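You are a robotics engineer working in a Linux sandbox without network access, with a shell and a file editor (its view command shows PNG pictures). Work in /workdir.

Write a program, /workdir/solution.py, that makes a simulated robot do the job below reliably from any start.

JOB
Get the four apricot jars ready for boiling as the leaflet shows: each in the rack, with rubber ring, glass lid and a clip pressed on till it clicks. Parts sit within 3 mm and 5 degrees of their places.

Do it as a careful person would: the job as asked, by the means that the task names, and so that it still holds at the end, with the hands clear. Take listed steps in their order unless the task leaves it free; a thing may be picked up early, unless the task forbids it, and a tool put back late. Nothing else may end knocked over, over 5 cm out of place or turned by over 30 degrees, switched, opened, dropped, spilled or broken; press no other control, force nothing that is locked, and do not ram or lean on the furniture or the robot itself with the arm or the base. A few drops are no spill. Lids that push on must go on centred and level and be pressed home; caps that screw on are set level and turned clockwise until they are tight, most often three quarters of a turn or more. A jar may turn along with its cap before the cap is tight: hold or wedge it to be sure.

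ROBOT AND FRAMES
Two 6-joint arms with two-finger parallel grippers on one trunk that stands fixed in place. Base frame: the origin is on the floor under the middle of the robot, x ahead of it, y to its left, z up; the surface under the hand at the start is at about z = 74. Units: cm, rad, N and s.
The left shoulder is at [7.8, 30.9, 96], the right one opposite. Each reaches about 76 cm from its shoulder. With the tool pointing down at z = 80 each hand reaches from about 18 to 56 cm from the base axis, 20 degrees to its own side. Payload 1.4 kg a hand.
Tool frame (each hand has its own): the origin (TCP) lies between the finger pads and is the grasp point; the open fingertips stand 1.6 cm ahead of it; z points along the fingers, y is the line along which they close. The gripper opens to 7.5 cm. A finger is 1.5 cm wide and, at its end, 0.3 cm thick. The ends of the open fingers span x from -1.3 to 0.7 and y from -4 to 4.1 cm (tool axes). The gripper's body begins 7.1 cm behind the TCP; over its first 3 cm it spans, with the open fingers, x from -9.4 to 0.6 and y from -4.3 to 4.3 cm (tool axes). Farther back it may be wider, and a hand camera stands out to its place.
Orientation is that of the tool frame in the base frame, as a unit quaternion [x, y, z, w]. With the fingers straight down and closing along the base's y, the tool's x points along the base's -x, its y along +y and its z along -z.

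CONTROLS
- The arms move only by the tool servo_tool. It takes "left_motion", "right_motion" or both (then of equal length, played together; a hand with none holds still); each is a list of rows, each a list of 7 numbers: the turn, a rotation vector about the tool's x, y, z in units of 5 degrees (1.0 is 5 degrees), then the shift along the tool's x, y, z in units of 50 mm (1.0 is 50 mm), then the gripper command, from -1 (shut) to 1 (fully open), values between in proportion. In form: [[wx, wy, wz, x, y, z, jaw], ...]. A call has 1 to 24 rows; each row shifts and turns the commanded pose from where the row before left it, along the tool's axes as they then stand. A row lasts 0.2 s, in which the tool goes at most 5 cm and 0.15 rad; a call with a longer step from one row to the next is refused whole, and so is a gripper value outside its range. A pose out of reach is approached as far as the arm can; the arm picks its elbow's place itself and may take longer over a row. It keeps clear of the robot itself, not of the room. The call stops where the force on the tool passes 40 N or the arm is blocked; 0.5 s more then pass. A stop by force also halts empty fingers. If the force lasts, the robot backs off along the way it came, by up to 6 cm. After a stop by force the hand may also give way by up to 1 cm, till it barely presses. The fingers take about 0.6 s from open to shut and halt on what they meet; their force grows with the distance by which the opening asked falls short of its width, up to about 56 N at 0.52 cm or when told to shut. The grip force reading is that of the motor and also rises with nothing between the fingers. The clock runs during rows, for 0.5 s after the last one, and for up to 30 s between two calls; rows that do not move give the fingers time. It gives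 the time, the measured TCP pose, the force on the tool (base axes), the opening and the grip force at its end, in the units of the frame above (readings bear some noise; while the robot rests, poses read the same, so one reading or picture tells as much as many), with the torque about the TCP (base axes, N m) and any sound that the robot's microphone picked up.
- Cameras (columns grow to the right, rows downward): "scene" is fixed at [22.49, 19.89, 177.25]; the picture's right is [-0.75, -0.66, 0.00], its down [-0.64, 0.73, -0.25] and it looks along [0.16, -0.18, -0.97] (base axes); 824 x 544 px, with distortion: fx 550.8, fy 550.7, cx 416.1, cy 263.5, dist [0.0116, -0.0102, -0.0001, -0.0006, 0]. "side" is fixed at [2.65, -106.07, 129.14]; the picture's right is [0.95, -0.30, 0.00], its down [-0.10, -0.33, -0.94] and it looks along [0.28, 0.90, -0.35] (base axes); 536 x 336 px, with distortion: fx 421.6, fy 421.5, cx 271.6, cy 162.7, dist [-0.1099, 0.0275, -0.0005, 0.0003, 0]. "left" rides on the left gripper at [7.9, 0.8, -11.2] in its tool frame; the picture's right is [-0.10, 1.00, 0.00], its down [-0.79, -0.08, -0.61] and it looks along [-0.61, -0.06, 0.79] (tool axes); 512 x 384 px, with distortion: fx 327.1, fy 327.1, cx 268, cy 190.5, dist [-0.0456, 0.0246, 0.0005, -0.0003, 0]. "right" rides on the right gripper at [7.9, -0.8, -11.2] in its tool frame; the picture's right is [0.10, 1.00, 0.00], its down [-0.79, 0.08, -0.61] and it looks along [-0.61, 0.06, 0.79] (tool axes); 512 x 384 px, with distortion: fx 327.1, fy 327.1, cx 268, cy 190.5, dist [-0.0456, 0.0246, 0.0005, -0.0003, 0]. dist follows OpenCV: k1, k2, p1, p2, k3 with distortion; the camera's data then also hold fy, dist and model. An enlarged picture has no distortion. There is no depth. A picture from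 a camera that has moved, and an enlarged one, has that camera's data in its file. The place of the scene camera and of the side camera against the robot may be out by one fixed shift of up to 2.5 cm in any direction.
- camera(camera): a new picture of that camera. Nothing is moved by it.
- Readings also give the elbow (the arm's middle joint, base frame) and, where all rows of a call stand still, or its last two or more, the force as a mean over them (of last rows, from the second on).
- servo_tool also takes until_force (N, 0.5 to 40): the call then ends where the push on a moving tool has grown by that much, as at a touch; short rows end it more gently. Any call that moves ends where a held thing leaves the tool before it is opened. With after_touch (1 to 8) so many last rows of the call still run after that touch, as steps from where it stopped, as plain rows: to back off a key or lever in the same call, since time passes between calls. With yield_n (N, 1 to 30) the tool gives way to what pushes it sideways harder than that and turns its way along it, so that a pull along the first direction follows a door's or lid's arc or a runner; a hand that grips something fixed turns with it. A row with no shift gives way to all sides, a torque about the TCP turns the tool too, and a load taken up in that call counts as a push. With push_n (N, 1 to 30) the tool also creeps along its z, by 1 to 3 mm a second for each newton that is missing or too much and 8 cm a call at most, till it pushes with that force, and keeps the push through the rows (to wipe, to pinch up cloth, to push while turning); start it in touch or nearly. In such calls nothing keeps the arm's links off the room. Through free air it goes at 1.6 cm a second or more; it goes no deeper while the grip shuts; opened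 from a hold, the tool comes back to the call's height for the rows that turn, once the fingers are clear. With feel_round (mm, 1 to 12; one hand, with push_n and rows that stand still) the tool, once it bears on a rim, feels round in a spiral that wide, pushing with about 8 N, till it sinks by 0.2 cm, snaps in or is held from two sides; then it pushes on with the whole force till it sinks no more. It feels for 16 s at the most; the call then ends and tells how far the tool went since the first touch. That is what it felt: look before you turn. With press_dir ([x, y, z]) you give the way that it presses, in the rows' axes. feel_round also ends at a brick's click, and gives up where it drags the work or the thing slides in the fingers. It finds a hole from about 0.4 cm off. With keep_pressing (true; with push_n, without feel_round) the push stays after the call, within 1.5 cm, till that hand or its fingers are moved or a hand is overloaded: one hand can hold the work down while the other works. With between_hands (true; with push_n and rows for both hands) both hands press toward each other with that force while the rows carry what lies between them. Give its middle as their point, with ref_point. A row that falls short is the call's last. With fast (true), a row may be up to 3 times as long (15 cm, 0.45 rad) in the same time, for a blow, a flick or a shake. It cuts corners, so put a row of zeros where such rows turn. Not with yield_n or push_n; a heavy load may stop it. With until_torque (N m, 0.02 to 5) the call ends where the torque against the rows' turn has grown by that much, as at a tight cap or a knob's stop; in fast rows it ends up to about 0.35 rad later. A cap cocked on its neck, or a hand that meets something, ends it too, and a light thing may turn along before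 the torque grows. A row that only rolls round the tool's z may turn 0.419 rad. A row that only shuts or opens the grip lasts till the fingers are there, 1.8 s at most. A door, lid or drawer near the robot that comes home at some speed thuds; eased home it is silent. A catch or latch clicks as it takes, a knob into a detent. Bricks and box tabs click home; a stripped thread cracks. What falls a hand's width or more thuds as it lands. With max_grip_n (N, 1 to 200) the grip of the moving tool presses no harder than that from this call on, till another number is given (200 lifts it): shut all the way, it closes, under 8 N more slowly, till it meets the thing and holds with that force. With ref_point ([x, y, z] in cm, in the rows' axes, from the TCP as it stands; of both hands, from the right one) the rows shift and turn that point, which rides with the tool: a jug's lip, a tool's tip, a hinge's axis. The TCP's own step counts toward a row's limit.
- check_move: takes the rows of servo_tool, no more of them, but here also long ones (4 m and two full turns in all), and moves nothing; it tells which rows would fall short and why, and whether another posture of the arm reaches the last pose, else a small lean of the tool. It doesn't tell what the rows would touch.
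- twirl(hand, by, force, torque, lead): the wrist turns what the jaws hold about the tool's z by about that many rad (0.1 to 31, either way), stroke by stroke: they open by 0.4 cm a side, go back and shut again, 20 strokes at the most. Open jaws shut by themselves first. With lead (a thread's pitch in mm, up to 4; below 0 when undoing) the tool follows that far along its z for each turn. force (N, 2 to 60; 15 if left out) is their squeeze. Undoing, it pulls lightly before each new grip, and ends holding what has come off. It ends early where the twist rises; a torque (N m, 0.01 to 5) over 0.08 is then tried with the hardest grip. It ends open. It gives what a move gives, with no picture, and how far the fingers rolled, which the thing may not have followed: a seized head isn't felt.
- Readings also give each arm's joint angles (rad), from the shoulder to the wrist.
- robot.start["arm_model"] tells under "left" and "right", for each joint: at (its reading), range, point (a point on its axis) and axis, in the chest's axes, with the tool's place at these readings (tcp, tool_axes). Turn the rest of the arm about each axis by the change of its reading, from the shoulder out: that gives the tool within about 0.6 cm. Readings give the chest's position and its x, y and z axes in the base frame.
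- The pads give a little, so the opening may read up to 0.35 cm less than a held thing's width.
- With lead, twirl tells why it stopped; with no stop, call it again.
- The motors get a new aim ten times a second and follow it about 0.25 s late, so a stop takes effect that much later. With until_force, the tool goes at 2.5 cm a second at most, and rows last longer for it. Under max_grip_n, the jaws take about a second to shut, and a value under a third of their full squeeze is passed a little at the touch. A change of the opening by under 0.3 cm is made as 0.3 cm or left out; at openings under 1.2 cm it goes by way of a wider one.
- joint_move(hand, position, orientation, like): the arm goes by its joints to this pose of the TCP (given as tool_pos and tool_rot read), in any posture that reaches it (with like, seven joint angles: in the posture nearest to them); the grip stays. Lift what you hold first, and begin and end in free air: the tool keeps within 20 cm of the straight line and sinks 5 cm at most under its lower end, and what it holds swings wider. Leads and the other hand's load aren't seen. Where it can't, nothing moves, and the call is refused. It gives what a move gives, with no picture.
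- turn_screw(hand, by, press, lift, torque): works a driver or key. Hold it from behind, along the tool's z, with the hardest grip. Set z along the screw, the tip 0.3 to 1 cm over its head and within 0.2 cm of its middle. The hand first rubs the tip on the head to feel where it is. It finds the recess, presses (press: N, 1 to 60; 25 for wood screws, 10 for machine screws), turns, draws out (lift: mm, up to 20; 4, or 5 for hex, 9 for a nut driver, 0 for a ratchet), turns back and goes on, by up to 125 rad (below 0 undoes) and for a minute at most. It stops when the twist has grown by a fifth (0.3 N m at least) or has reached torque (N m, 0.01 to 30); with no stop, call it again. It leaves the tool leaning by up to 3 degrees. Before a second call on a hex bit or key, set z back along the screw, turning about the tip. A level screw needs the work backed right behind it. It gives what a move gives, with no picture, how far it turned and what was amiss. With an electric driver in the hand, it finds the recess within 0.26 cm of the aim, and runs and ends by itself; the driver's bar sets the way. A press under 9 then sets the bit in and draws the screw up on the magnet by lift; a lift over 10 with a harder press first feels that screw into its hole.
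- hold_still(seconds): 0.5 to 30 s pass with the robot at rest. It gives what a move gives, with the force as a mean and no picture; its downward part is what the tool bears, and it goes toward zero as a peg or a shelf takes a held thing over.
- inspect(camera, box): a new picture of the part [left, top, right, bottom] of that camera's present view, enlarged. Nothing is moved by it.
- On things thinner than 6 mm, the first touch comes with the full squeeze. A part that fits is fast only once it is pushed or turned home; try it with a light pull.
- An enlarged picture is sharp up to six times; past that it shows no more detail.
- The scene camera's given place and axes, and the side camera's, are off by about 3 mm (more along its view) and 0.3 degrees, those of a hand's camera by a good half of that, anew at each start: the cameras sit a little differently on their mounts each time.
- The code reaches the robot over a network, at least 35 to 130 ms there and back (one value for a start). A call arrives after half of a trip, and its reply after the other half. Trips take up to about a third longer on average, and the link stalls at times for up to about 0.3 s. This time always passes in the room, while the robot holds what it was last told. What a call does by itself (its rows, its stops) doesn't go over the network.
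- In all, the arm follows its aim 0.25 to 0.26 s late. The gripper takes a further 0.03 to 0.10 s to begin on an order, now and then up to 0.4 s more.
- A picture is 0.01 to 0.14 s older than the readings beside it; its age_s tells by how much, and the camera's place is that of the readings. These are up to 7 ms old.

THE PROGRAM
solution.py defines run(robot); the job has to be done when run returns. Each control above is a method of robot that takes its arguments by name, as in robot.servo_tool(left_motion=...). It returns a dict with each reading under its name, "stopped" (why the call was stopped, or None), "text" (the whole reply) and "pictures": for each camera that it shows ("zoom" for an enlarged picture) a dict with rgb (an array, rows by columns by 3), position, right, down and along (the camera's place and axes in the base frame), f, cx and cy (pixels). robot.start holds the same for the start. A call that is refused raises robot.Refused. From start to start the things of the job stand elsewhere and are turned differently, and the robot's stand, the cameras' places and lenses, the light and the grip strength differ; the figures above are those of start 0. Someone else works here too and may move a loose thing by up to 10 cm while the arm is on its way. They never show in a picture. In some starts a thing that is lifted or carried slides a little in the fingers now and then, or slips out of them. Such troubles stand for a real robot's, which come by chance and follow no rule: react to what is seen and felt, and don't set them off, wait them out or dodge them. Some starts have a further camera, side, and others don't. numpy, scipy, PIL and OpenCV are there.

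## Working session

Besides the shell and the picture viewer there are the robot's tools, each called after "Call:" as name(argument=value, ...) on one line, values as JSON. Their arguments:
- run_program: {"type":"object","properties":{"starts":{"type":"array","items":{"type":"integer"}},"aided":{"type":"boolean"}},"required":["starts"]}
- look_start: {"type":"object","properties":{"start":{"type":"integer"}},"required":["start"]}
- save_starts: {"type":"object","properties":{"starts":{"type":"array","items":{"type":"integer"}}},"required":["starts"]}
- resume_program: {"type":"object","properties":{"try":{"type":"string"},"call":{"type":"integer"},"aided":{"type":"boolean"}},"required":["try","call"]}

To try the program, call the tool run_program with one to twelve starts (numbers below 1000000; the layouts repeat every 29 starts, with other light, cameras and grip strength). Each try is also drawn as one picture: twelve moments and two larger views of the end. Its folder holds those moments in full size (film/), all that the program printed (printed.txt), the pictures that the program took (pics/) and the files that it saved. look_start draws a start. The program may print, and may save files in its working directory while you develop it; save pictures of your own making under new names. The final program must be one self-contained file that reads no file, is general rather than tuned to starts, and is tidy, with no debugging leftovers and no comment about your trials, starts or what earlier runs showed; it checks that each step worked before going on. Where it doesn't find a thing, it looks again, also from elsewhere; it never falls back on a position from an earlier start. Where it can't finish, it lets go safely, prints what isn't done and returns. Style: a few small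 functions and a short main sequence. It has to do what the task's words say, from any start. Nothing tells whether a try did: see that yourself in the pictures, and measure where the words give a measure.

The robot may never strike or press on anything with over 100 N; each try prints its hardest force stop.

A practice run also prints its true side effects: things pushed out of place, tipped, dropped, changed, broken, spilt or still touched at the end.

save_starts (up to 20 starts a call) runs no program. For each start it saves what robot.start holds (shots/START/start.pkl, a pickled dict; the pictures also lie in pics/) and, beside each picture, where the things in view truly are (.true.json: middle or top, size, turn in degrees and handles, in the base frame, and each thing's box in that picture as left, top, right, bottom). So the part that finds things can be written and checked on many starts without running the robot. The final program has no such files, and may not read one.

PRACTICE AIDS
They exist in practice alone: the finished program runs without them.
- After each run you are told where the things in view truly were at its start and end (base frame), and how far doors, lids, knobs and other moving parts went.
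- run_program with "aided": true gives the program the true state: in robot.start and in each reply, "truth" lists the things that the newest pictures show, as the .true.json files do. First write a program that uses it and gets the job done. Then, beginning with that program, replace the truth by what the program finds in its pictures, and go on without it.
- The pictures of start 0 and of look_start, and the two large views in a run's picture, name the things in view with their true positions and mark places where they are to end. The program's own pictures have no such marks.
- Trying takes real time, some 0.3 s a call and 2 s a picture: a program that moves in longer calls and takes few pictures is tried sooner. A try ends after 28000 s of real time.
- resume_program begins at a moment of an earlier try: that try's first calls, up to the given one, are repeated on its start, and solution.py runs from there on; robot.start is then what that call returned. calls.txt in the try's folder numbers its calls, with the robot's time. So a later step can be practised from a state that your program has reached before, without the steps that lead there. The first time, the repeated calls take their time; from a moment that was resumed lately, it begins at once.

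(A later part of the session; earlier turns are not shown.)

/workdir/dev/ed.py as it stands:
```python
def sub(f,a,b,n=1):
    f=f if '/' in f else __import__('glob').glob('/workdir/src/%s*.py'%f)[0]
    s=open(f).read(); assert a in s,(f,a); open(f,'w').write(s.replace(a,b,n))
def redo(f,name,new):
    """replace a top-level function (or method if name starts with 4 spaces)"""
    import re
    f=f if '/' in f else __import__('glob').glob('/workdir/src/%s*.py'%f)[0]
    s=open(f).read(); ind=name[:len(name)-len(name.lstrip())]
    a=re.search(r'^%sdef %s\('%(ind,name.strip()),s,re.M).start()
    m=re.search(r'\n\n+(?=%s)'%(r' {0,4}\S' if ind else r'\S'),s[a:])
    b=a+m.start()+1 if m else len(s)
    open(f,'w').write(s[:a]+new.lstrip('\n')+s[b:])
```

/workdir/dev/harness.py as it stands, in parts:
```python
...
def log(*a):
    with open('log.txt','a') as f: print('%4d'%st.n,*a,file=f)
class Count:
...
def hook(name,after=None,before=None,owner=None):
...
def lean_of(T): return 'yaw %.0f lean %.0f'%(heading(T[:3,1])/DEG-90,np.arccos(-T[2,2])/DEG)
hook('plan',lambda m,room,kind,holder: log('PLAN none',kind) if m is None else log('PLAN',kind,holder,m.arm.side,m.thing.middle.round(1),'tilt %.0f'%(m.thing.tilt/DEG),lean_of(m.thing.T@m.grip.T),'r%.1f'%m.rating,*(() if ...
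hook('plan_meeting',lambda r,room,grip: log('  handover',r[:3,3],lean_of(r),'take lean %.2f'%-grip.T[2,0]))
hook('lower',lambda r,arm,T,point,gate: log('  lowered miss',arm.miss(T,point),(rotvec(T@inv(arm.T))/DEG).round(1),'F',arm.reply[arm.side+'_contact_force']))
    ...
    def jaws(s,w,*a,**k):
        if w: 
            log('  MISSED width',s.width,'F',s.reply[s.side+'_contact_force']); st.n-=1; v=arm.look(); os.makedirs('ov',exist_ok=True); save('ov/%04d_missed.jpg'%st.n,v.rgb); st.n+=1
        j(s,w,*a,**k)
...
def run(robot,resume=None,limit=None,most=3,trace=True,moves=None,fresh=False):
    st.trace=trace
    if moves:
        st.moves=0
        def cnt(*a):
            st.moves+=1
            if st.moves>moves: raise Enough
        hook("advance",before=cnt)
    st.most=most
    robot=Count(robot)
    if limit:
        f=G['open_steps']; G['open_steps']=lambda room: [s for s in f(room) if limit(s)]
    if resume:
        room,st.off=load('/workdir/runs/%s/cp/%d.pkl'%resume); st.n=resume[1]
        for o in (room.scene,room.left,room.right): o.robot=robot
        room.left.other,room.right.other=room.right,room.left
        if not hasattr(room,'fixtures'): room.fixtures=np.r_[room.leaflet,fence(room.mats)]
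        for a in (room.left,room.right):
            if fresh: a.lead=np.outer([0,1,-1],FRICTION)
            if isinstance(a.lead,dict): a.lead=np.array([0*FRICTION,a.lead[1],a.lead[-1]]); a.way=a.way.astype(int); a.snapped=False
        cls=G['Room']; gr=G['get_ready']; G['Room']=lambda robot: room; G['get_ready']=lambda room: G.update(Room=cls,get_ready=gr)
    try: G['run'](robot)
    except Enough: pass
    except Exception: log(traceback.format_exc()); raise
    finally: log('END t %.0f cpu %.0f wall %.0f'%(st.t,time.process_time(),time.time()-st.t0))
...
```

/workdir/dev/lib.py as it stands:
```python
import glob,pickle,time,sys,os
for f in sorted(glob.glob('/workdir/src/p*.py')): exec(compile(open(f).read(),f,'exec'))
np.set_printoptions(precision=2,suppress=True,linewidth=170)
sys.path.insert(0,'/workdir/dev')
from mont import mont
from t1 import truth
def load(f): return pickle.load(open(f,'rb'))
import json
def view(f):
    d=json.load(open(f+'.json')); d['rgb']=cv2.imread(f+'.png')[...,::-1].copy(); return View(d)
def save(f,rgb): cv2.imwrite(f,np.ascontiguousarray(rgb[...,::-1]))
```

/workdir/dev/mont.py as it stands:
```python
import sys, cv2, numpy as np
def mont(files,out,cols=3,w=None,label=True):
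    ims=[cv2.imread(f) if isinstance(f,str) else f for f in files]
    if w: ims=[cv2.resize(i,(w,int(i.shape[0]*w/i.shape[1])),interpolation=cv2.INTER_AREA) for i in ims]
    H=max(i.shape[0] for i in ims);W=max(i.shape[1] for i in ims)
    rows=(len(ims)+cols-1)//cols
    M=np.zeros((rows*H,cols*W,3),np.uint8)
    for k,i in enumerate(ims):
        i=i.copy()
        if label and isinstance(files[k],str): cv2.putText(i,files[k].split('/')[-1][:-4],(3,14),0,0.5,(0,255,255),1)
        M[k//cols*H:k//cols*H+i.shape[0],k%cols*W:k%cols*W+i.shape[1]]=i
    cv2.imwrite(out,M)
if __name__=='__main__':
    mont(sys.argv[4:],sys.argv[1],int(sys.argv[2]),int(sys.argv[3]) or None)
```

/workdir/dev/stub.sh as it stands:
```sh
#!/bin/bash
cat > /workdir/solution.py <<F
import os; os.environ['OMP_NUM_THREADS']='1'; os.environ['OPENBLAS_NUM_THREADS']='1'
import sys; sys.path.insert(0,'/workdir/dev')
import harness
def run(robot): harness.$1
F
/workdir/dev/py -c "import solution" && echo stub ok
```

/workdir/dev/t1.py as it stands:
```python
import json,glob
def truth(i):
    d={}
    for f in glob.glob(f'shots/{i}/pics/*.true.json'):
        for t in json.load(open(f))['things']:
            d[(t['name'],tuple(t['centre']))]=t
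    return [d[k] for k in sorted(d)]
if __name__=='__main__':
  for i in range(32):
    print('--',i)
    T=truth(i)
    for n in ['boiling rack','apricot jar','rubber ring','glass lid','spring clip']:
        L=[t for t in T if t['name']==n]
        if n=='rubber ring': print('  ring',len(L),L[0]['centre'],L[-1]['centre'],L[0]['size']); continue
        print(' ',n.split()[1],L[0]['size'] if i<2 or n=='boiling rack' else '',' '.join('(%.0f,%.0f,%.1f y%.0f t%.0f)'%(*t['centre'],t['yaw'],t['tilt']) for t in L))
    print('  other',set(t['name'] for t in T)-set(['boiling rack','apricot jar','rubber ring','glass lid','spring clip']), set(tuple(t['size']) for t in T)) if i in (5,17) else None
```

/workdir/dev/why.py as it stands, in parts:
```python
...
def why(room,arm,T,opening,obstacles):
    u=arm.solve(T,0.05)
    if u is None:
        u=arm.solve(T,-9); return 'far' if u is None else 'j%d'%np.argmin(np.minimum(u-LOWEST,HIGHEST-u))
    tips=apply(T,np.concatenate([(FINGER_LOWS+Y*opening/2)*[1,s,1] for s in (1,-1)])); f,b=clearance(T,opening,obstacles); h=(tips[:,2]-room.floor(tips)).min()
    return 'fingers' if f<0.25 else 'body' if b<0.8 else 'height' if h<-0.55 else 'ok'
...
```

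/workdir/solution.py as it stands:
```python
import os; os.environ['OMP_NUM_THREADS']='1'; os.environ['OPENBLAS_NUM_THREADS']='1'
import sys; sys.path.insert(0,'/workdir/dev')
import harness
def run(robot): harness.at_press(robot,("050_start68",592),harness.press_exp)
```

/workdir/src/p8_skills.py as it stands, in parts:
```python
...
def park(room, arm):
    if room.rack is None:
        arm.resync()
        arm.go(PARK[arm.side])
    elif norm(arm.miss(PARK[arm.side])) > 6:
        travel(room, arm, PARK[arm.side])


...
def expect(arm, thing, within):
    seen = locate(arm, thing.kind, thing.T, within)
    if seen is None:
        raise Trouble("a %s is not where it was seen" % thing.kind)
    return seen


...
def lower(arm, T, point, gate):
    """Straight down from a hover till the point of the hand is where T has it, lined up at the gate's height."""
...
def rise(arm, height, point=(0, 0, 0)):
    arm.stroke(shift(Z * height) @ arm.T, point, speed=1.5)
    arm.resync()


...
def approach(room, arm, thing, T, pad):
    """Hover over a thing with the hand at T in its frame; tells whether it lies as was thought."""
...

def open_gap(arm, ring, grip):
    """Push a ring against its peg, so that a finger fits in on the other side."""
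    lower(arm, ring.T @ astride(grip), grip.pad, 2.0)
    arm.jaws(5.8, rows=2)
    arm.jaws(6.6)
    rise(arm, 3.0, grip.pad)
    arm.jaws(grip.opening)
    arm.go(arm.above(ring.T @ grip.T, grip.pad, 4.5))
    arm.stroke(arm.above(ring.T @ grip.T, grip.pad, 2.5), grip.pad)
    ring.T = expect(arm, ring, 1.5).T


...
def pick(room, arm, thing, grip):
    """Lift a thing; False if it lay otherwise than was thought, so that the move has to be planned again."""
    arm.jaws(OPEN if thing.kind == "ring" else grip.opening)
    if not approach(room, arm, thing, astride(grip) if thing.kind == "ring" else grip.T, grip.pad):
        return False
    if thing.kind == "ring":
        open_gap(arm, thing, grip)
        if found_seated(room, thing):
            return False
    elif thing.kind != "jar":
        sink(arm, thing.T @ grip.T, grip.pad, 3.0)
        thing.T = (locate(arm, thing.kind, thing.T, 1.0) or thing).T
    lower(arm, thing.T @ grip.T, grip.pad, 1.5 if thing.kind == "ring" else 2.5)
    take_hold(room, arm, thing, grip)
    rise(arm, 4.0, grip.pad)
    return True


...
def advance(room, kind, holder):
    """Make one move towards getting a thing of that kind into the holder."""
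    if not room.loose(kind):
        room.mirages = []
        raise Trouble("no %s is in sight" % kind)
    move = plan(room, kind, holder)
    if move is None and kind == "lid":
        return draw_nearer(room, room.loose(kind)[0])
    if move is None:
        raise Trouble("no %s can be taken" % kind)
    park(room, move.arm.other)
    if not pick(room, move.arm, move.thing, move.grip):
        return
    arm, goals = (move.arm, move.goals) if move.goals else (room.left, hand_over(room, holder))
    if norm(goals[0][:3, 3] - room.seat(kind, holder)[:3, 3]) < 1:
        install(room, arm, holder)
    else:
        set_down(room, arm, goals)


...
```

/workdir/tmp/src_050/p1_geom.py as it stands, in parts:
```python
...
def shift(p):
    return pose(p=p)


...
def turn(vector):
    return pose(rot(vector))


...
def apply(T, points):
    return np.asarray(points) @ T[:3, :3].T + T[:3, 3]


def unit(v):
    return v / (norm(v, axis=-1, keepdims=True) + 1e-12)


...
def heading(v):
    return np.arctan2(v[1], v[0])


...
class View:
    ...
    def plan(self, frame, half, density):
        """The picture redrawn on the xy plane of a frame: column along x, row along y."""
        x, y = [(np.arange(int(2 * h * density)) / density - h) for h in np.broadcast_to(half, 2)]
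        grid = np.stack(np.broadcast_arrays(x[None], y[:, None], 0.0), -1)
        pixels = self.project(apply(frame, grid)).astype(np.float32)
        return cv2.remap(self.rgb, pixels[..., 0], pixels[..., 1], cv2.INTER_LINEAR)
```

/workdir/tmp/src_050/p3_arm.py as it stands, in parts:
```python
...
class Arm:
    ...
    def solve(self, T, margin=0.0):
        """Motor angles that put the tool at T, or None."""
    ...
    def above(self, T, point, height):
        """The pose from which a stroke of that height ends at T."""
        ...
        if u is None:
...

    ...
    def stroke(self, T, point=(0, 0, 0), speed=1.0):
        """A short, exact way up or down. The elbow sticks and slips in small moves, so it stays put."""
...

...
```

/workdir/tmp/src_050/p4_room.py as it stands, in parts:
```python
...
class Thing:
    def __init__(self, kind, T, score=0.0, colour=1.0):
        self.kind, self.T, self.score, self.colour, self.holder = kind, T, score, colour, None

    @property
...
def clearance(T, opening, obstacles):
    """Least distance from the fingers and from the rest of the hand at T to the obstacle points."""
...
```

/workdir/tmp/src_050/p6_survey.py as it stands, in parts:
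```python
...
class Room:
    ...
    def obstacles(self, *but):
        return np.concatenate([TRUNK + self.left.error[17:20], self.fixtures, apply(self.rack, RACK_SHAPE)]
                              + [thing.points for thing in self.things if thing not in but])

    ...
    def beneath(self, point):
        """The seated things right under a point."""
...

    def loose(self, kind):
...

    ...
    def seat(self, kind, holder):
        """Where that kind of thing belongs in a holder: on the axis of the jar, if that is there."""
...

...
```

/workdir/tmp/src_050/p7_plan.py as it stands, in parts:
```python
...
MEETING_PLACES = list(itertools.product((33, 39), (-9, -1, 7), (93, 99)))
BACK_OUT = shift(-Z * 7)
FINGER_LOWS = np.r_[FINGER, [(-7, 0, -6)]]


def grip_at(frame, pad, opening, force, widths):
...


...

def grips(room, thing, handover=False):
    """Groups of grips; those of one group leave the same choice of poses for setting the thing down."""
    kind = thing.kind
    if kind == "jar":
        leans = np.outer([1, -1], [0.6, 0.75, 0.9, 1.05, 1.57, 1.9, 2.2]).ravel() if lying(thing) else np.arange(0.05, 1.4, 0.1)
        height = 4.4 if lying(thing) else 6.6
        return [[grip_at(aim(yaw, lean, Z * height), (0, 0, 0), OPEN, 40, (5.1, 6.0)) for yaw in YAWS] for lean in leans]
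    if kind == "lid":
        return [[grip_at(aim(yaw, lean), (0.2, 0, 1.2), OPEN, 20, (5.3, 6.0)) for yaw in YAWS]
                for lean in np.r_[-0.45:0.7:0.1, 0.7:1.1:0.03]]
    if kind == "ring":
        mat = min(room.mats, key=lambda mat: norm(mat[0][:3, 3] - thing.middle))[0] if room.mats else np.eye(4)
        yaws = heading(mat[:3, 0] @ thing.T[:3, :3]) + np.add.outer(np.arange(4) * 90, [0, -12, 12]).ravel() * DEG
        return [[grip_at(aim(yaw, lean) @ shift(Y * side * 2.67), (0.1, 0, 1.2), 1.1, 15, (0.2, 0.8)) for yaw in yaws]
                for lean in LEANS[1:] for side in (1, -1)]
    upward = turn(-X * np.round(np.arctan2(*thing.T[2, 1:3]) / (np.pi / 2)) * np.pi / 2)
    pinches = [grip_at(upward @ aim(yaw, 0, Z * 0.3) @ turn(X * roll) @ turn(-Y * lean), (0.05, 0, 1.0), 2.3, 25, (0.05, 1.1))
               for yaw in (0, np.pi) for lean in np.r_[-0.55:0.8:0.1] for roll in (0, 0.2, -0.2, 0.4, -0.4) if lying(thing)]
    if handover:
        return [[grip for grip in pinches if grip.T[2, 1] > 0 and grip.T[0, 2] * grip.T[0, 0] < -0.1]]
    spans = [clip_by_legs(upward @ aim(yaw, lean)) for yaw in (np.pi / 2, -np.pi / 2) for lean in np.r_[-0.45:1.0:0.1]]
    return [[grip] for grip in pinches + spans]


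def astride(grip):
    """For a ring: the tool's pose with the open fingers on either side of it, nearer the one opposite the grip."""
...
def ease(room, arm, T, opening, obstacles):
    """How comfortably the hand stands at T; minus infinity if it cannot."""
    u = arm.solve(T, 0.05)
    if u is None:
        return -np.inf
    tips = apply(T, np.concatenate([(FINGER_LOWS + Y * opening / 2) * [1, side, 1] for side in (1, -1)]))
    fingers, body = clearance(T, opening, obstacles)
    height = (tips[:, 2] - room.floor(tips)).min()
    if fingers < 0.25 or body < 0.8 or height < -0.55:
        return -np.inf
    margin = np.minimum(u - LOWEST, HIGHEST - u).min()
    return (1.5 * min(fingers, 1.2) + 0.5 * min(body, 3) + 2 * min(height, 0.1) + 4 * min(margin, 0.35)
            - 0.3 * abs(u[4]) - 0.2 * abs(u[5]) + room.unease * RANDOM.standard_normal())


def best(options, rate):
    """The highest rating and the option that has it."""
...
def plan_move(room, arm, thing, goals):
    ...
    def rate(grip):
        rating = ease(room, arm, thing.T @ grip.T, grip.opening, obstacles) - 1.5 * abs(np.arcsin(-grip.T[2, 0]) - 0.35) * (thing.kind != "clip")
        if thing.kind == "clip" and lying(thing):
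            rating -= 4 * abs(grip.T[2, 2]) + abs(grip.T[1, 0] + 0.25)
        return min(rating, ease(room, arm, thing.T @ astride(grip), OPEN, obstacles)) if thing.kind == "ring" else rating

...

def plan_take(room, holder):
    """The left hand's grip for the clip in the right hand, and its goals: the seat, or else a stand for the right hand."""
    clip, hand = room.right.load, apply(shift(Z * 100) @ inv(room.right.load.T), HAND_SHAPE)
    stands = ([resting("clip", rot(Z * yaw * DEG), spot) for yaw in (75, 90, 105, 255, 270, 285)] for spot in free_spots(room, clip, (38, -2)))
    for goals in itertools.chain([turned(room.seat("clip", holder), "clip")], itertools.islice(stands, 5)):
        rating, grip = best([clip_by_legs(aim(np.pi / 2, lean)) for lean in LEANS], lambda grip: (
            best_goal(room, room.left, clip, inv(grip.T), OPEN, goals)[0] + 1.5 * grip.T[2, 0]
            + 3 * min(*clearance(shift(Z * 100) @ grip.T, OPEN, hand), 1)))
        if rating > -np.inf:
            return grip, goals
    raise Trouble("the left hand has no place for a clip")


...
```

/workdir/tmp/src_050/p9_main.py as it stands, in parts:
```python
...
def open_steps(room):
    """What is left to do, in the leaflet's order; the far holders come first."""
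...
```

View /workdir/tmp/m.png

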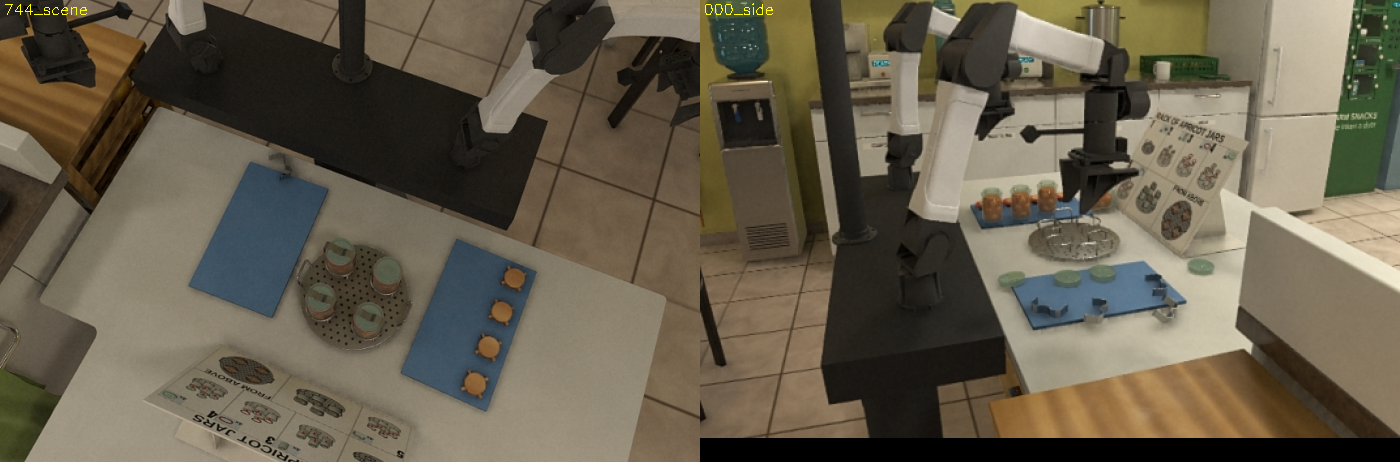

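```bash
cd /workdir && cat > tmp/e.py <<'E'
from ed import *
sub('p6','''        return np.concatenate([TRUNK + self.left.error[17:20], self.fixtures, apply(self.rack, RACK_SHAPE)]
                              + [thing.points for thing in self.things if thing not in but])''',
'''        trunk = TRUNK + (self.left.error + self.right.error)[17:20] / 2
        return np.concatenate([trunk, self.fixtures, apply(self.rack, RACK_SHAPE)]
                              + [thing.points for thing in self.things if thing not in but])''')
sub('p7','if fingers < 0.25 or body < 0.8 or height < -0.55:','if fingers < 0.25 - room.unease / 2 or body < 0.8 - 1.5 * room.unease or height < -0.55:')
sub('p7','''        return [[grip_at(aim(yaw, lean) @ shift(Y * side * 2.67), (0.1, 0, 1.2), 1.1, 15, (0.2, 0.8)) for yaw in yaws]
''','''        yaws = yaws if threaded(room, thing) else YAWS
        return [[grip_at(aim(yaw, lean) @ shift(Y * side * 2.67), (0.1, 0, 1.2), 1.1, 15, (0.2, 0.8)) for yaw in yaws]
''')
sub('p7','''def grips(room, thing, handover=False):''','''def threaded(room, thing):
    """Whether a thing is a ring that may lie round a peg or a jar's neck, not one that has fallen."""
    in_rack = norm((thing.middle - room.rack[:3, 3])[:2]) < 13.5 and thing.middle[2] < PLATE + 6
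    return thing.kind == "ring" and thing.tilt < 18 * DEG and not in_rack


def grips(room, thing, handover=False):''')
sub('p7','''OPEN, obstacles)) if thing.kind == "ring" else rating''','''OPEN, obstacles)) if threaded(room, thing) else rating''')
sub('p7','''def plan_take(room, holder):''','''def plan_nudge(room, thing):
    """An arm, and its pose in the thing's frame, whose closing fingers push a leaning ring or lid uphill."""
    uphill, obstacles = unit(thing.T[2, :3] * [1, 1, 0]), room.obstacles(thing, *room.beneath(thing.middle))
    middle = 0.5 * uphill + Z * 0.3 * (thing.kind == "lid")
    options = [(arm, aim(yaw, lean, middle) @ shift(-FLAT_PAD)) for arm in (room.left, room.right) for yaw in YAWS for lean in LEANS[1:6]]
    rating, option = best([(arm, T) for arm, T in options if abs(T[:3, 1] @ uphill) > 0.5], lambda option: (
        ease(room, option[0], thing.T @ option[1], OPEN, obstacles) + 4 * abs(option[1][:3, 1] @ uphill)))
    return option if rating > -np.inf else None


def plan_take(room, holder):''')
sub('p7','BACK_OUT = shift(-Z * 7)\n','BACK_OUT = shift(-Z * 7)\nFLAT_PAD = np.array([0.1, 0, 1.2])\n')
sub('p7','shift(Y * side * 2.67), (0.1, 0, 1.2), 1.1','shift(Y * side * 2.67), FLAT_PAD, 1.1')
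redo('p8','open_gap','''
def shove(arm, T):
    """Come down astride a ring or a lid and close the fingers just to its width, which pushes it to the hand's middle."""
    lower(arm, T, FLAT_PAD, 2.0)
    arm.jaws(2 * RIM, rows=2)
    arm.jaws(6.6)
    rise(arm, 3.0, FLAT_PAD)


def straighten(room, thing, holder):
    """Nudge a ring or a lid that hangs askew on the jar, so that it drops into place. False if it is no case for that."""
    askew = norm((thing.middle - room.seat(thing.kind, holder)[:3, 3])) < 1.6 and 3 * DEG < thing.tilt < 25 * DEG
    nudge = askew and thing.nudges < 4 and plan_nudge(room, thing)
    if not nudge:
        return False
    (arm, T), leaning = nudge, thing.T[:3, 2]
    thing.nudges += 1
    park(room, arm.other)
    arm.jaws(OPEN)
    if approach(room, arm, thing, T, FLAT_PAD) and norm(thing.T[:3, 2] - leaning) < 5 * DEG:
        shove(arm, thing.T @ T)
        arm.jaws(OPEN)
        rise(arm, 3.0, FLAT_PAD)
        approach(room, arm, thing, T, FLAT_PAD)
    return True


def open_gap(arm, ring, grip):
    """Push a ring against its peg, so that a finger fits in on the other side."""
    shove(arm, ring.T @ astride(grip))
    arm.jaws(grip.opening)
    arm.go(arm.above(ring.T @ grip.T, grip.pad, 4.5))
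    arm.stroke(arm.above(ring.T @ grip.T, grip.pad, 2.5), grip.pad)
    ring.T = expect(arm, ring, 1.5).T
''')
sub('p8','''    arm.jaws(OPEN if thing.kind == "ring" else grip.opening)
    if not approach(room, arm, thing, astride(grip) if thing.kind == "ring" else grip.T, grip.pad):
        return False
    if thing.kind == "ring":
''','''    tight = threaded(room, thing)
    arm.jaws(OPEN if tight else grip.opening)
    if not approach(room, arm, thing, astride(grip) if tight else grip.T, grip.pad):
        return False
    if tight:
''')
sub('p8','''1.5 if thing.kind == "ring" else 2.5)''','''1.5 if tight else 2.5)''')
sub('p8','''    move = plan(room, kind, holder)
    if move is None and kind == "lid":''','''    if kind in ("ring", "lid") and any(straighten(room, thing, holder) for thing in room.loose(kind)):
        return
    move = plan(room, kind, holder)
    if move is None and kind == "lid":''')
sub('p4','''        self.kind, self.T, self.score, self.colour, self.holder = kind, T, score, colour, None
''','''        self.kind, self.T, self.score, self.colour = kind, T, score, colour
        self.holder, self.nudges = None, 0
''')
sub('/workdir/dev/harness.py',"        if not hasattr(room,'fixtures')","        for t in room.things: t.nudges=0\n        if not hasattr(room,'fixtures')")
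sub('/workdir/dev/harness.py',"hook('plan_meeting'","hook('plan_nudge',lambda r,room,th: log('NUDGE',th.kind,th.middle,'tilt %.1f'%(th.tilt/DEG),'uphill %.0f'%(heading(-th.T[:3,2])/DEG),r and (r[0].side,lean_of(th.T@r[1]))))\nhook('plan_meeting'")
E
dev/py tmp/e.py; grep -v " f " runs/050_start82/log.txt | grep -n -i "askew\|PLAN\|TROUBLE\|DONE" | cut -c1-150 | tail -22 | head -16; ls runs/050_start82/cp | sort -n | tr '\n' ' '
cat > tmp/a.py <<'E'
from lib import *
for r,k in (('050_start81','clip'),('050_start82','ring')):
    f=sorted(glob.glob('/workdir/runs/%s/cp/*.pkl'%r),key=lambda f:int(f.split('/')[-1][:-4]))[-1]
    room,off=load(f); step=open_steps(room)[0]
    for un in (0,0.08,0.2):
        room.unease=un; m=plan(room,*step); print(r,step,un,m and (m.arm.side,m.rating,m.thing.middle,m.thing.tilt/DEG,m.goal is not None and m.goal[:3,3]))
E
dev/py tmp/a.py
```

```text
139: 447 TROUBLE/PRINT a ring is not where it was seen
144: 465 PLAN none ring
145: 465 TROUBLE/PRINT no ring can be taken
150: 479 PLAN none ring
151: 479 TROUBLE/PRINT no ring can be taken
156: 493 PLAN none ring
157: 493 TROUBLE/PRINT no ring can be taken
162: 507 PLAN none ring
163: 507 TROUBLE/PRINT no ring can be taken
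168: 521 PLAN none ring
169: 521 TROUBLE/PRINT no ring can be taken
174: 535 PLAN none ring
175: 535 TROUBLE/PRINT no ring can be taken
180: 549 PLAN none ring
181: 549 TROUBLE/PRINT no ring can be taken
186: 563 PLAN none ring
68.pkl 93.pkl 123.pkl 149.pkl 173.pkl 211.pkl 251.pkl 267.pkl 304.pkl 342.pkl 356.pkl 385.pkl 428.pkl 465.pkl 479.pkl 493.pkl 507.pkl 521.pkl 535.pkl 549.pkl 563.pkl 577.pkl 591.pkl 050_start81 ('clip', 3) 0 None
050_start81 ('clip', 3) 0.08 ('right', np.float64(4.069158669422665), array([19.48, -7.31, 75.03]), np.float64(99.16567086189494), array([38.07, -9.71, 75.6 ]))
050_start81 ('clip', 3) 0.2 ('right', np.float64(4.483974569506924), array([19.48, -7.31, 75.03]), np.float64(99.16567086189494), array([38.07, -9.71, 75.6 ]))
050_start82 ('ring', 2) 0 None
050_start82 ('ring', 2) 0.08 None
050_start82 ('ring', 2) 0.2 None
```

```bash
cd /workdir && grep -v " f " runs/050_start82/log.txt | sed -n '/^ 342/,/^ 479/p' | cut -c1-160; cat > tmp/a.py <<'E'
from lib import *
from why import why
room,off=load('/workdir/runs/050_start82/cp/591.pkl'); room.unease=0.2
for th in room.things: print(th.kind,th.holder,th.middle,'%.0f'%(th.tilt/DEG),th.T[:3,2])
print(room.rack)
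for th in room.loose('ring'):
    print(threaded(room,th))
    for arm in (room.left,room.right):
        obs=room.obstacles(th,*room.beneath(th.middle))
        print(arm.side,dict(collections.Counter(why(room,arm,th.T@g.T,g.opening,obs) for G in grips(room,th) for g in G)))
        L=[(clearance(th.T@g.T,g.opening,obs),heading((th.T@g.T)[:3,1])/DEG-90,np.arccos(-(th.T@g.T)[2,2])/DEG) for G in grips(room,th) for g in G if arm.solve(th.T@g.T,0.05) is not None]
        L.sort(key=lambda l:-min(l[0])); print(np.round([np.r_[l[0],l[1:]] for l in L[:5]],2))
E
dev/py tmp/a.py
```

```text
 342   see install    ring s0.71 d [0.03 0.06 0.58] r12 tilt 11.8 err [ 0.14 -0.17 -0.07] T 11 
 342   ASKEW ring
 342 PLAN ring 1 left [38.5 19.8 83. ] tilt 12 yaw -13 lean 28 r9.7 to [38.2 19.5 82.6] yaw -24 lean 20 t 601 cpu 159
 345   see approach   ring s0.68 d [-0.4   0.29 -0.39] r1 tilt 11.4 err [-0.26  0.12 -0.46] T 11 
 349   lowered miss [-0.03 -0.04  0.04] [ 0.6 -0.3  0. ] F [-0.9, 0.2, 0.4]
 356   see open_gap   ring s0.64 d [ 0.33 -0.63 -0.35] r11 tilt 0.3 err [ 0.07  0.08 -0.21] T 0 
 356 PLAN lid 2 left [32.3 -5.8 76.2] tilt 1 yaw -47 lean 19 r9.8 to [46.9  8.3 83.3] yaw -22 lean 20 t 621 cpu 163
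 359   see approach   lid  s0.57 d [-0.03 -0.57 -0.55] r3 tilt 2.2 err [ 0.02 -0.31  0.13] T 0 
 364   see pick       lid  s0.54 d [ 0.05 -0.08  0.09] r1 tilt 1.9 err [ 0.07 -0.4   0.22] T 0 
 370   lowered miss [ 0.09  0.11 -0.03] [-0.8 -0.3  0.1] F [-0.5, 0.9, 0.5]
 371   hold left 5.73 miss [ 0.03  0.08 -0.06]
 374   load lid #0 s0.49 (0.49) w5.73 d [-0.04 -0.01 -0.03] r [-0.  1. -0.] tilt 3.9 err [ 0.13 -0.05 -0.03] T 4
 375   see true_seat  ring s0.72 d [0.29 0.   0.07] r1 tilt 0.7 err [ 0.22 -0.09  0.12] T 0 
 375   seat d [0.29 0.   0.07]
 382   lowered miss [-0.21  0.05 -0.38] [ 1.1  0.3 -0. ] F [-0.5, -0.2, 0.9]
 385   see install    lid  s0.49 d [0.23 0.01 0.29] r8 tilt 7.3 err [0.05 0.03 0.07] T 7 
 385   ASKEW lid
 385 PLAN lid 2 left [47.4  8.4 83.8] tilt 7 yaw -39 lean 13 r9.7 to [46.9  8.3 83.3] yaw -37 lean 20 t 667 cpu 165
 388   see approach   lid  s0.57 d [ 0.24 -0.14  0.  ] r2 tilt 5.5 err [ 0.29 -0.11  0.07] T 7 
 392   see pick       lid  s0.50 d [-0.31  0.09 -0.16] r4 tilt 6.8 err [-0.02 -0.02 -0.1 ] T 7 
 401   lowered miss [-0.01 -0.1   0.05] [ 1.5 -0.6  0. ] F [-2.0, 1.0, 0.3]
 402   hold left 5.71 miss [-0.14 -0.03  0.02]
 405   load lid #0 s0.49 (0.49) w5.71 d [-0.03  0.   -0.07] r [ 1. -0. -3.] tilt 6.1 err [-0.1  0.2  0. ] T 6
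 406   see true_seat  ring s0.79 d [0.41 0.68 0.62] r14 tilt 14.4 err [-0.06  0.09  0.07] T 14 
 406 TROUBLE/PRINT the seat for a lid is not where it was
 409   load lid #0 s0.46 (0.46) w5.69 d [ 0.01  0.   -0.03] r [-1.  0. -3.] tilt 13.4 err [-0.03  0.3  -0.11] T 13
 418 rack [42.56 13.93 74.9 ] -7.2 [ 0.65 -0.57  0.  ]
 427 SURVEY [('jar', 0, 0), ('ring', 1, 0), ('lid', 4, 0), ('clip', 4, 0)]
 428 PLAN ring 2 left [47.3  8.9 83.1] tilt 14 yaw -12 lean 15 r9.8 to [46.9  8.3 82.6] yaw -18 lean 14 t 734 cpu 171
 432   see approach   ring s0.71 d [-0.03  0.04 -0.1 ] r2 tilt 14.3 err [-0.08  0.04 -0.07] T 14 
 439   lowered miss [-0.02 -0.    0.05] [-1.1 -0.8 -0. ] F [-1.4, 0.9, -0.4]
 447   see open_gap   ring s0.11 d [-0.55 -0.4  -0.26] r5 tilt 9.3 NONE
 447 TROUBLE/PRINT a ring is not where it was seen
 454 rack [42.56 13.93 74.9 ] -7.2 [ 0.65 -0.57  0.  ]
 455   id ring False s0.16 [46.32  9.27 83.28] tilt 19
 464   id ring True s0.67 [50.94 13.35 76.64] tilt 27 err [-0.11  0.12  0.34] 153
 464 SURVEY [('jar', 0, 0), ('ring', 1, 0), ('lid', 4, 0), ('clip', 4, 0)]
 465 PLAN none ring
 465 TROUBLE/PRINT no ring can be taken
 468 rack [42.56 13.93 74.9 ] -7.2 [ 0.65 -0.57  0.  ]
 469   id ring False s0.16 [46.33  9.27 83.27] tilt 19
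 478   id ring True s0.67 [50.93 13.35 76.67] tilt 27 err [-0.12  0.12  0.37] 153
 478 SURVEY [('jar', 0, 0), ('ring', 1, 0), ('lid', 4, 0), ('clip', 4, 0)]
 479 PLAN none ring
jar 2 [46.89  8.34 79.52] 0 [0. 0. 1.]
jar 3 [48.15 18.26 79.52] 0 [0. 0. 1.]
jar 0 [36.97  9.6  79.52] 0 [0. 0. 1.]
jar 1 [38.23 19.52 79.52] 0 [0. 0. 1.]
ring 3 [48.15 18.26 82.55] 0 [0. 0. 1.]
ring 0 [36.97  9.6  82.55] 0 [0. 0. 1.]
ring 1 [38.23 19.52 82.55] 0 [0. 0. 1.]
lid None [53.82 -7.46 75.31] 9 [0.16 0.01 0.99]
lid None [24.44 -3.87 76.18] 1 [-0.01  0.02  1.  ]
lid None [40.04 -5.78 76.14] 1 [ 0.02 -0.01  1.  ]
clip None [ 54.96 -15.64  74.78] 179 [-0.01  0.01 -1.  ]
clip None [ 28.46 -24.59  74.72] 89 [-0.66  0.75  0.02]
clip None [ 36.35 -14.04  75.47] 90 [ 0.45 -0.89  0.  ]
clip None [ 42.55 -24.21  74.59] 90 [0.38 0.93 0.  ]
lid None [32.05  2.08 75.33] 3 [0.02 0.04 1.  ]
ring None [50.95 13.34 76.56] 27 [ 0.28 -0.36  0.89]
[[ 0.99  0.13  0.   42.56]
 [-0.13  0.99  0.   13.93]
 [ 0.    0.    1.   74.9 ]
 [ 0.    0.    0.    1.  ]]
False
left {'far': 287, 'fingers': 81, 'j3': 13, 'j2': 3}
[[  0.02   0.82 -28.75  16.87]
 [ -0.02   0.49 -14.5   17.88]
 [ -0.13   0.53 -69.26  24.42]
 [ -0.15   0.86 -28.75  13.25]
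 [ -0.18   1.63 -42.4   11.62]]
right {'far': 328, 'j2': 5, 'fingers': 49, 'body': 2}
[[ 0.18 -0.45 66.46 53.91]
 [ 0.04 -0.47 50.05 44.39]
 [-0.37 -0.55 33.24 39.04]
 [-0.76 -0.68  0.6  34.3 ]
 [-0.81 -0.47 50.05 44.39]]
```

```bash
cd /workdir && ls runs/050_start82/ov | tail -5; dev/py dev/mont.py tmp/m.png 2 600 $(ls runs/050_start82/pics/*zoom*.png | tail -12 | head -4)
```

```text
0576_id_ring.jpg
0581_id_ring.jpg
0590_id_ring.jpg
0595_id_ring.jpg
0604_id_ring.jpg
```

View /workdir/tmp/m.png

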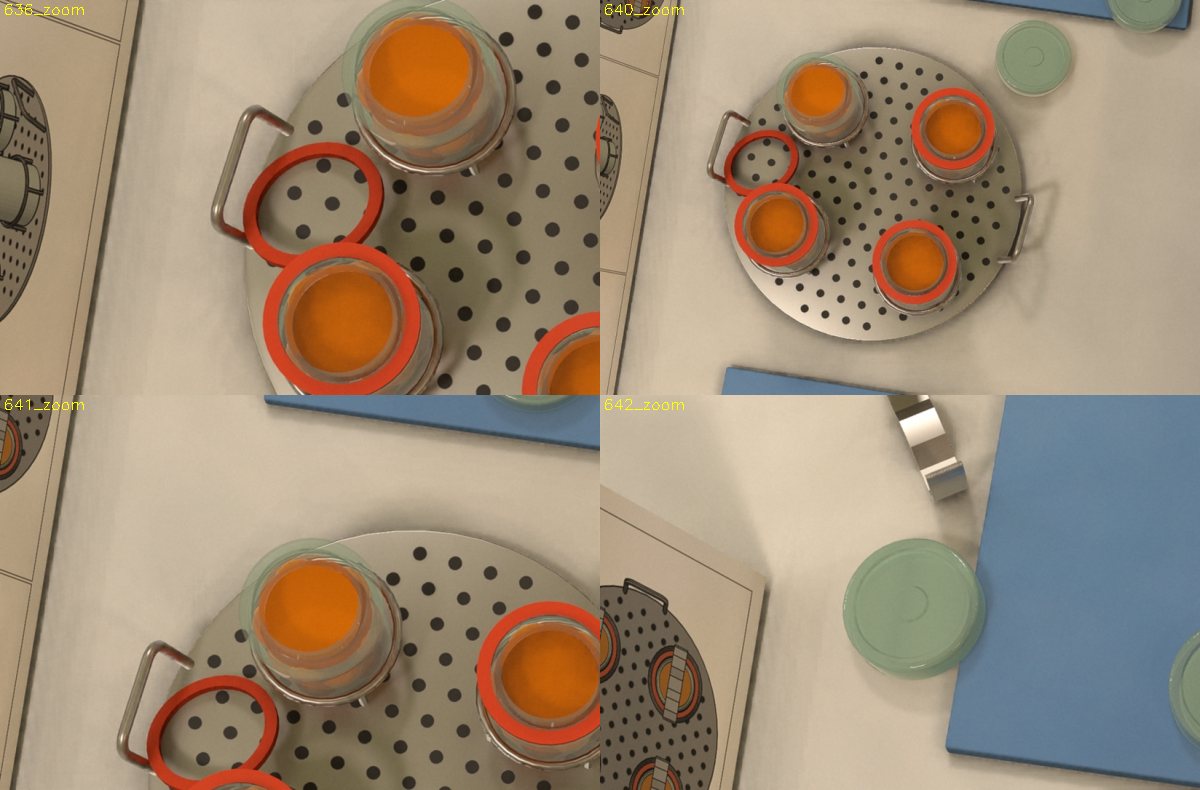

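```bash
cd /workdir && cat > tmp/e.py <<'E'
from ed import *
sub('p7','''        yaws = yaws if threaded(room, thing) else YAWS
        return [[grip_at(aim(yaw, lean) @ shift(Y * side * 2.67), FLAT_PAD, 1.1, 15, (0.2, 0.8)) for yaw in yaws]
                for lean in LEANS[1:] for side in (1, -1)]
''','''        yaws, leans, rolls = (yaws, LEANS[1:], [0]) if threaded(room, thing) else (YAWS, np.r_[-0.2:0.9:0.17], [0, 0.3, -0.3])
        return [[grip_at(aim(yaw, lean) @ shift(Y * side * 2.67) @ turn(X * roll), FLAT_PAD, 1.1, 15, (0.2, 0.8)) for yaw in yaws]
                for lean in leans for roll in rolls for side in (1, -1)]
''')
E
dev/py tmp/e.py; cat > tmp/a.py <<'E'
from lib import *
for r,k in (('050_start82','ring'),):
    f=sorted(glob.glob('/workdir/runs/%s/cp/*.pkl'%r),key=lambda f:int(f.split('/')[-1][:-4]))[-1]
    room,off=load(f); step=open_steps(room)[0]
    for un in (0,0.08,0.2,0.4):
        t=time.time(); room.unease=un; m=plan(room,*step); print(r,step,un,m and (m.arm.side,m.rating,m.thing.middle,m.thing.tilt/DEG,m.goal is not None and m.goal[:3,3], m.grip.T),time.time()-t)
for c in (342,385,428):
    room,off=load('/workdir/runs/050_start82/cp/%d.pkl'%c); kind,h=open_steps(room)[0]
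    for th in room.loose(kind):
        if norm(th.middle-room.seat(kind,h)[:3,3])<3:
            arm,T=plan_nudge(room,th); U=th.T@T
            print(c,kind,th.middle-room.seat(kind,h)[:3,3],th.T[:3,2],arm.side,'close',U[:3,1],'z',U[:3,2],apply(U,FLAT_PAD)-th.middle)
E
dev/py tmp/a.py; dev/stub.sh 'run(robot,resume=("050_start82",385),most=2,moves=3)'
```

```text
050_start82 ('ring', 2) 0 None 6.5725743770599365
050_start82 ('ring', 2) 0.08 None 6.5992608070373535
050_start82 ('ring', 2) 0.2 None 6.548588275909424
050_start82 ('ring', 2) 0.4 None 6.564234733581543
342 ring [0.27 0.24 0.48] [-0.06  0.19  0.98] left close [-0.33  0.92 -0.21] z [ 0.29 -0.11 -0.95] [ 0.15 -0.47  0.1 ]
385 lid [0.53 0.01 0.49] [ 0.12 -0.04  0.99] right close [-0.91  0.4   0.13] z [ 0.11  0.51 -0.85] [-0.45  0.15  0.24]
428 ring [0.41 0.58 0.58] [0.15 0.2  0.97] left close [ 0.51  0.82 -0.25] z [ 0.31 -0.44 -0.84] [-0.3  -0.38  0.12]
stub ok
```

```bash
cd /workdir && cat > tmp/a.py <<'E'
from lib import *
from why import why
room,off=load('/workdir/runs/050_start82/cp/591.pkl'); room.unease=0.3
for th in room.loose('ring'):
    for arm in (room.left,room.right):
        obs=room.obstacles(th,*room.beneath(th.middle))
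        print(arm.side,dict(collections.Counter(why(room,arm,th.T@g.T,g.opening,obs) for G in grips(room,th) for g in G)))
        L=[(clearance(th.T@g.T,g.opening,obs),heading((th.T@g.T)[:3,1])/DEG-90,np.arccos(-(th.T@g.T)[2,2])/DEG,ease(room,arm,th.T@g.T,g.opening,obs),apply(th.T@g.T,g.pad)) for G in grips(room,th) for g in G if arm.solve(th.T@g.T,0.05) is not None]
        L.sort(key=lambda l:-min(l[0])); print(np.round([np.r_[l[0],l[1:4],l[4]] for l in L[:6]],2))
E
dev/py tmp/a.py
```

```text
left {'far': 692, 'j3': 20, 'j5': 79, 'fingers': 206, 'j2': 11}
[[  0.03   0.17 -29.57   6.37   -inf  52.21  15.63  77.09]
 [  0.02   0.82 -28.75  16.87   -inf  52.21  15.63  77.09]
 [ -0.02   0.04 -61.87  27.44   -inf  53.16  14.84  76.47]
 [ -0.05   1.61 -32.44  13.42   -inf  52.21  15.63  77.09]
 [ -0.13   0.34 -68.75   8.72   -inf  53.42  14.27  76.16]
 [ -0.11  -0.14 -71.65  11.58   -inf  53.42  14.27  76.16]]
right {'far': 822, 'j5': 41, 'fingers': 136, 'j2': 8, 'body': 1}
[[-0.19 -0.22 43.07 50.57  -inf 49.65 15.33 77.77]
 [-0.2  -0.24 46.14 55.78  -inf 52.25 11.35 75.35]
 [-0.25 -0.04 23.59 46.08  -inf 51.64 11.03 75.41]
 [-0.18 -0.42 23.59 46.08  -inf 50.26 15.65 77.71]
 [ 0.18 -0.45 66.46 53.91  -inf 53.18 12.36 75.46]
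 [-0.53 -0.11 50.05 41.37  -inf 49.12 14.87 77.75]]
```

```bash
cd /workdir && cat > tmp/e.py <<'E'
from ed import *
sub('p7','''        yaws, leans, rolls = (yaws, LEANS[1:], [0]) if threaded(room, thing) else (YAWS, np.r_[-0.2:0.9:0.17], [0, 0.3, -0.3])
        return [[grip_at(aim(yaw, lean) @ shift(Y * side * 2.67) @ turn(X * roll), FLAT_PAD, 1.1, 15, (0.2, 0.8)) for yaw in yaws]
                for lean in leans for roll in rolls for side in (1, -1)]
''','''        yaws = yaws if threaded(room, thing) else YAWS
        return [[grip_at(aim(yaw, lean) @ shift(Y * side * 2.67), FLAT_PAD, 1.1, 15, (0.2, 0.8)) for yaw in yaws]
                for lean in LEANS[1:] for side in (1, -1)]
''')
sub('p7','0.25 - room.unease / 2','0.25 - room.unease')
E
dev/py tmp/e.py; dev/stub.sh 'run(robot,resume=("050_start82",385),most=2,moves=3)'
```

```text
stub ok
```

Call:
resume_program(try="050_start82", call=385, aided=true)

```text
start 82: the program ran to its end; ended at 789 s after 79 calls; force stops 0; side effects: none; picture: runs/052_start82/film.png
truly, at the start (base frame, cm): boiling rack middle [41.9, 14.5, 76.4], turned 173.0 degrees; apricot jar middle [23.8, 33.7, 79.0], turned -90.0 degrees; rubber ring middle [23.8, 43.5, 75.9], turned -90.0 degrees; glass lid middle [23.7, -3.5, 75.4], turned 82.0 degrees; apricot jar middle [31.6, 33.7, 79.0], turned -90.0 degrees; rubber ring middle [31.6, 43.5, 75.9], turned -90.0 degrees; glass lid middle [31.6, -5.5, 75.4], turned -90.0 degrees; apricot jar middle [39.4, 33.7, 79.0], turned -90.0 degrees; rubber ring middle [39.4, 43.5, 75.9], turned -90.0 degrees; glass lid middle [39.4, -5.5, 75.4], turned -90.0 degrees; apricot jar middle [47.2, 33.7, 79.0], turned -90.0 degrees; rubber ring middle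 [47.2, 43.5, 75.9], turned -90.0 degrees; glass lid middle [53.2, -7.1, 75.1], turned 114.0 degrees; spring clip middle [41.6, -24.1, 74.8], turned 158.0 degrees; spring clip middle [35.4, -13.0, 75.6], turned 26.0 degrees; spring clip middle [28.1, -24.4, 74.8], turned -139.0 degrees
truly, at the end (base frame, cm): boiling rack middle [41.9, 14.5, 76.4], turned 173.0 degrees; apricot jar middle [37.7, 20.0, 79.1], turned -159.0 degrees; rubber ring middle [37.7, 19.9, 82.5], turned 134.0 degrees; glass lid middle [23.7, -3.5, 75.4], turned 82.0 degrees; apricot jar middle [36.5, 10.3, 79.1], turned -128.0 degrees; rubber ring middle [36.5, 10.2, 82.5], turned -134.0 degrees; glass lid middle [46.1, 9.1, 83.3], turned -64.0 degrees; apricot jar middle [47.5, 18.8, 79.1], turned -100.0 degrees; rubber ring middle [46.1, 9.0, 82.5], turned -132.0 degrees; glass lid middle [47.4, 18.8, 83.3], turned -47.0 degrees; apricot jar middle [46.2, 9.0, 79.1], turned -129.0 degrees; rubber ring middle [47.5, 18.8, 82.5], turned -123.0 degrees; glass lid middle [36.5, 10.4, 83.3], turned 113.0 degrees; spring clip middle [41.6, -24.1, 74.8], turned 158.0 degrees; spring clip middle [35.4, -13.0, 75.6], turned 26.0 degrees; spring clip middle [28.1, -24.4, 74.8], turned -139.0 degrees
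```

```bash
cd /workdir && grep -v " f " runs/052_start82/log.txt | head -14 | cut -c1-170; dev/stub.sh 'run(robot,resume=("050_start82",428),most=2,moves=2)'
```

```text
 385 NUDGE lid [47.41  8.35 83.79] tilt 7.3 uphill 162 ('right', 'yaw 66 lean 32')
 391   see approach   lid  s0.47 d [-0.27 -0.2  -0.22] r2 tilt 7.5 err [-0.22 -0.18 -0.15] T 7 
 398   lowered miss [0.14 0.08 0.02] [ 0.4 -0.3 -0. ] F [-3.2, -3.0, -0.9]
 405   see approach   lid  s0.46 d [-0.39  0.35  0.07] r8 tilt 0.3 err [-0.01 -0.03  0.22] T 0 
 405 PLAN lid 3 left [40.  -5.8 76.1] tilt 1 yaw -46 lean 19 r9.6 to [48.1 18.3 83.3] yaw -7 lean 20 t 700 cpu 4
 411   see approach   lid  s0.59 d [ 0.22 -0.35 -0.45] r5 tilt 1.9 err [ 0.2  -0.09  0.13] T 0 
 414   see pick       lid  s0.56 d [-0.04 -0.08  0.01] r1 tilt 2.3 err [ 0.16 -0.16  0.15] T 0 
 422   lowered miss [-0.18  0.04 -0.14] [-0.2  0.1 -0.1] F [-0.9, 0.6, 1.2]
 423   hold left 5.71 miss [-0.1  -0.03 -0.11]
 426   load lid #0 s0.44 (0.44) w5.71 d [-0.1  -0.01 -0.06] r [-1.  1. -0.] tilt 3.7 err [-0.2   0.18 -0.21] T 4
 427   see true_seat  ring s0.71 d [-0.09  0.08 -0.09] r2 tilt 0.3 err [-0.2   0.11 -0.04] T 0 
 427   seat d [-0.09  0.08 -0.09]
 433   lowered miss [ 0.1  -0.01  0.19] [ 0.2 -0.6 -0. ] F [-1.8, 0.5, 0.6]
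 436   see install    lid  s0.52 d [-0.19  0.1   0.06] r1 tilt 0.3 err [-0.19  0.21 -0.03] T 0 
stub ok
```

Call:
resume_program(try="050_start82", call=428, aided=true)

```text
start 82: the program ran to its end; ended at 774 s after 31 calls; force stops 0; side effects: none; picture: runs/053_start82/film.png
truly, at the start (base frame, cm): boiling rack middle [41.9, 14.5, 76.4], turned 173.0 degrees; apricot jar middle [23.8, 33.7, 79.0], turned -90.0 degrees; rubber ring middle [23.8, 43.5, 75.9], turned -90.0 degrees; glass lid middle [23.7, -3.5, 75.4], turned 82.0 degrees; apricot jar middle [31.6, 33.7, 79.0], turned -90.0 degrees; rubber ring middle [31.6, 43.5, 75.9], turned -90.0 degrees; glass lid middle [31.6, -5.5, 75.4], turned -90.0 degrees; apricot jar middle [39.4, 33.7, 79.0], turned -90.0 degrees; rubber ring middle [39.4, 43.5, 75.9], turned -90.0 degrees; glass lid middle [39.4, -5.5, 75.4], turned -90.0 degrees; apricot jar middle [47.2, 33.7, 79.0], turned -90.0 degrees; rubber ring middle [47.2, 43.5, 75.9], turned -90.0 degrees; glass lid middle [53.2, -7.1, 75.1], turned 114.0 degrees; spring clip middle [41.6, -24.1, 74.8], turned 158.0 degrees; spring clip middle [35.4, -13.0, 75.6], turned 26.0 degrees; spring clip middle [28.1, -24.4, 74.8], turned -139.0 degrees
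truly, at the end (base frame, cm): boiling rack middle [41.9, 14.5, 76.4], turned 172.0 degrees; apricot jar middle [37.7, 20.0, 79.1], turned -159.0 degrees; rubber ring middle [37.7, 19.9, 82.5], turned 134.0 degrees; glass lid middle [23.7, -3.5, 75.4], turned 82.0 degrees; apricot jar middle [36.4, 10.3, 79.1], turned -128.0 degrees; rubber ring middle [36.5, 10.3, 82.5], turned -134.0 degrees; glass lid middle [31.4, 2.5, 74.6], turned 12.0 degrees; apricot jar middle [47.6, 18.8, 79.1], turned -100.0 degrees; rubber ring middle [46.2, 8.7, 82.5], turned -137.0 degrees; glass lid middle [39.4, -5.5, 75.4], turned -90.0 degrees; apricot jar middle [46.2, 8.8, 79.1], turned -128.0 degrees; rubber ring middle [47.6, 18.8, 82.5], turned -123.0 degrees; glass lid middle [53.2, -7.1, 75.1], turned 114.0 degrees; spring clip middle [41.6, -24.1, 74.8], turned 158.0 degrees; spring clip middle [35.4, -13.0, 75.6], turned 26.0 degrees; spring clip middle [28.1, -24.4, 74.8], turned -139.0 degrees
```

```bash
cd /workdir && cp -r src tmp/src_054 && dev/stub.sh 'run(robot,most=12)' && free -m
```

```text
stub ok
               total        used        free      shared  buff/cache   available
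Mem:            3984         361        3510          13         353        3623
Swap:              0           0           0
```

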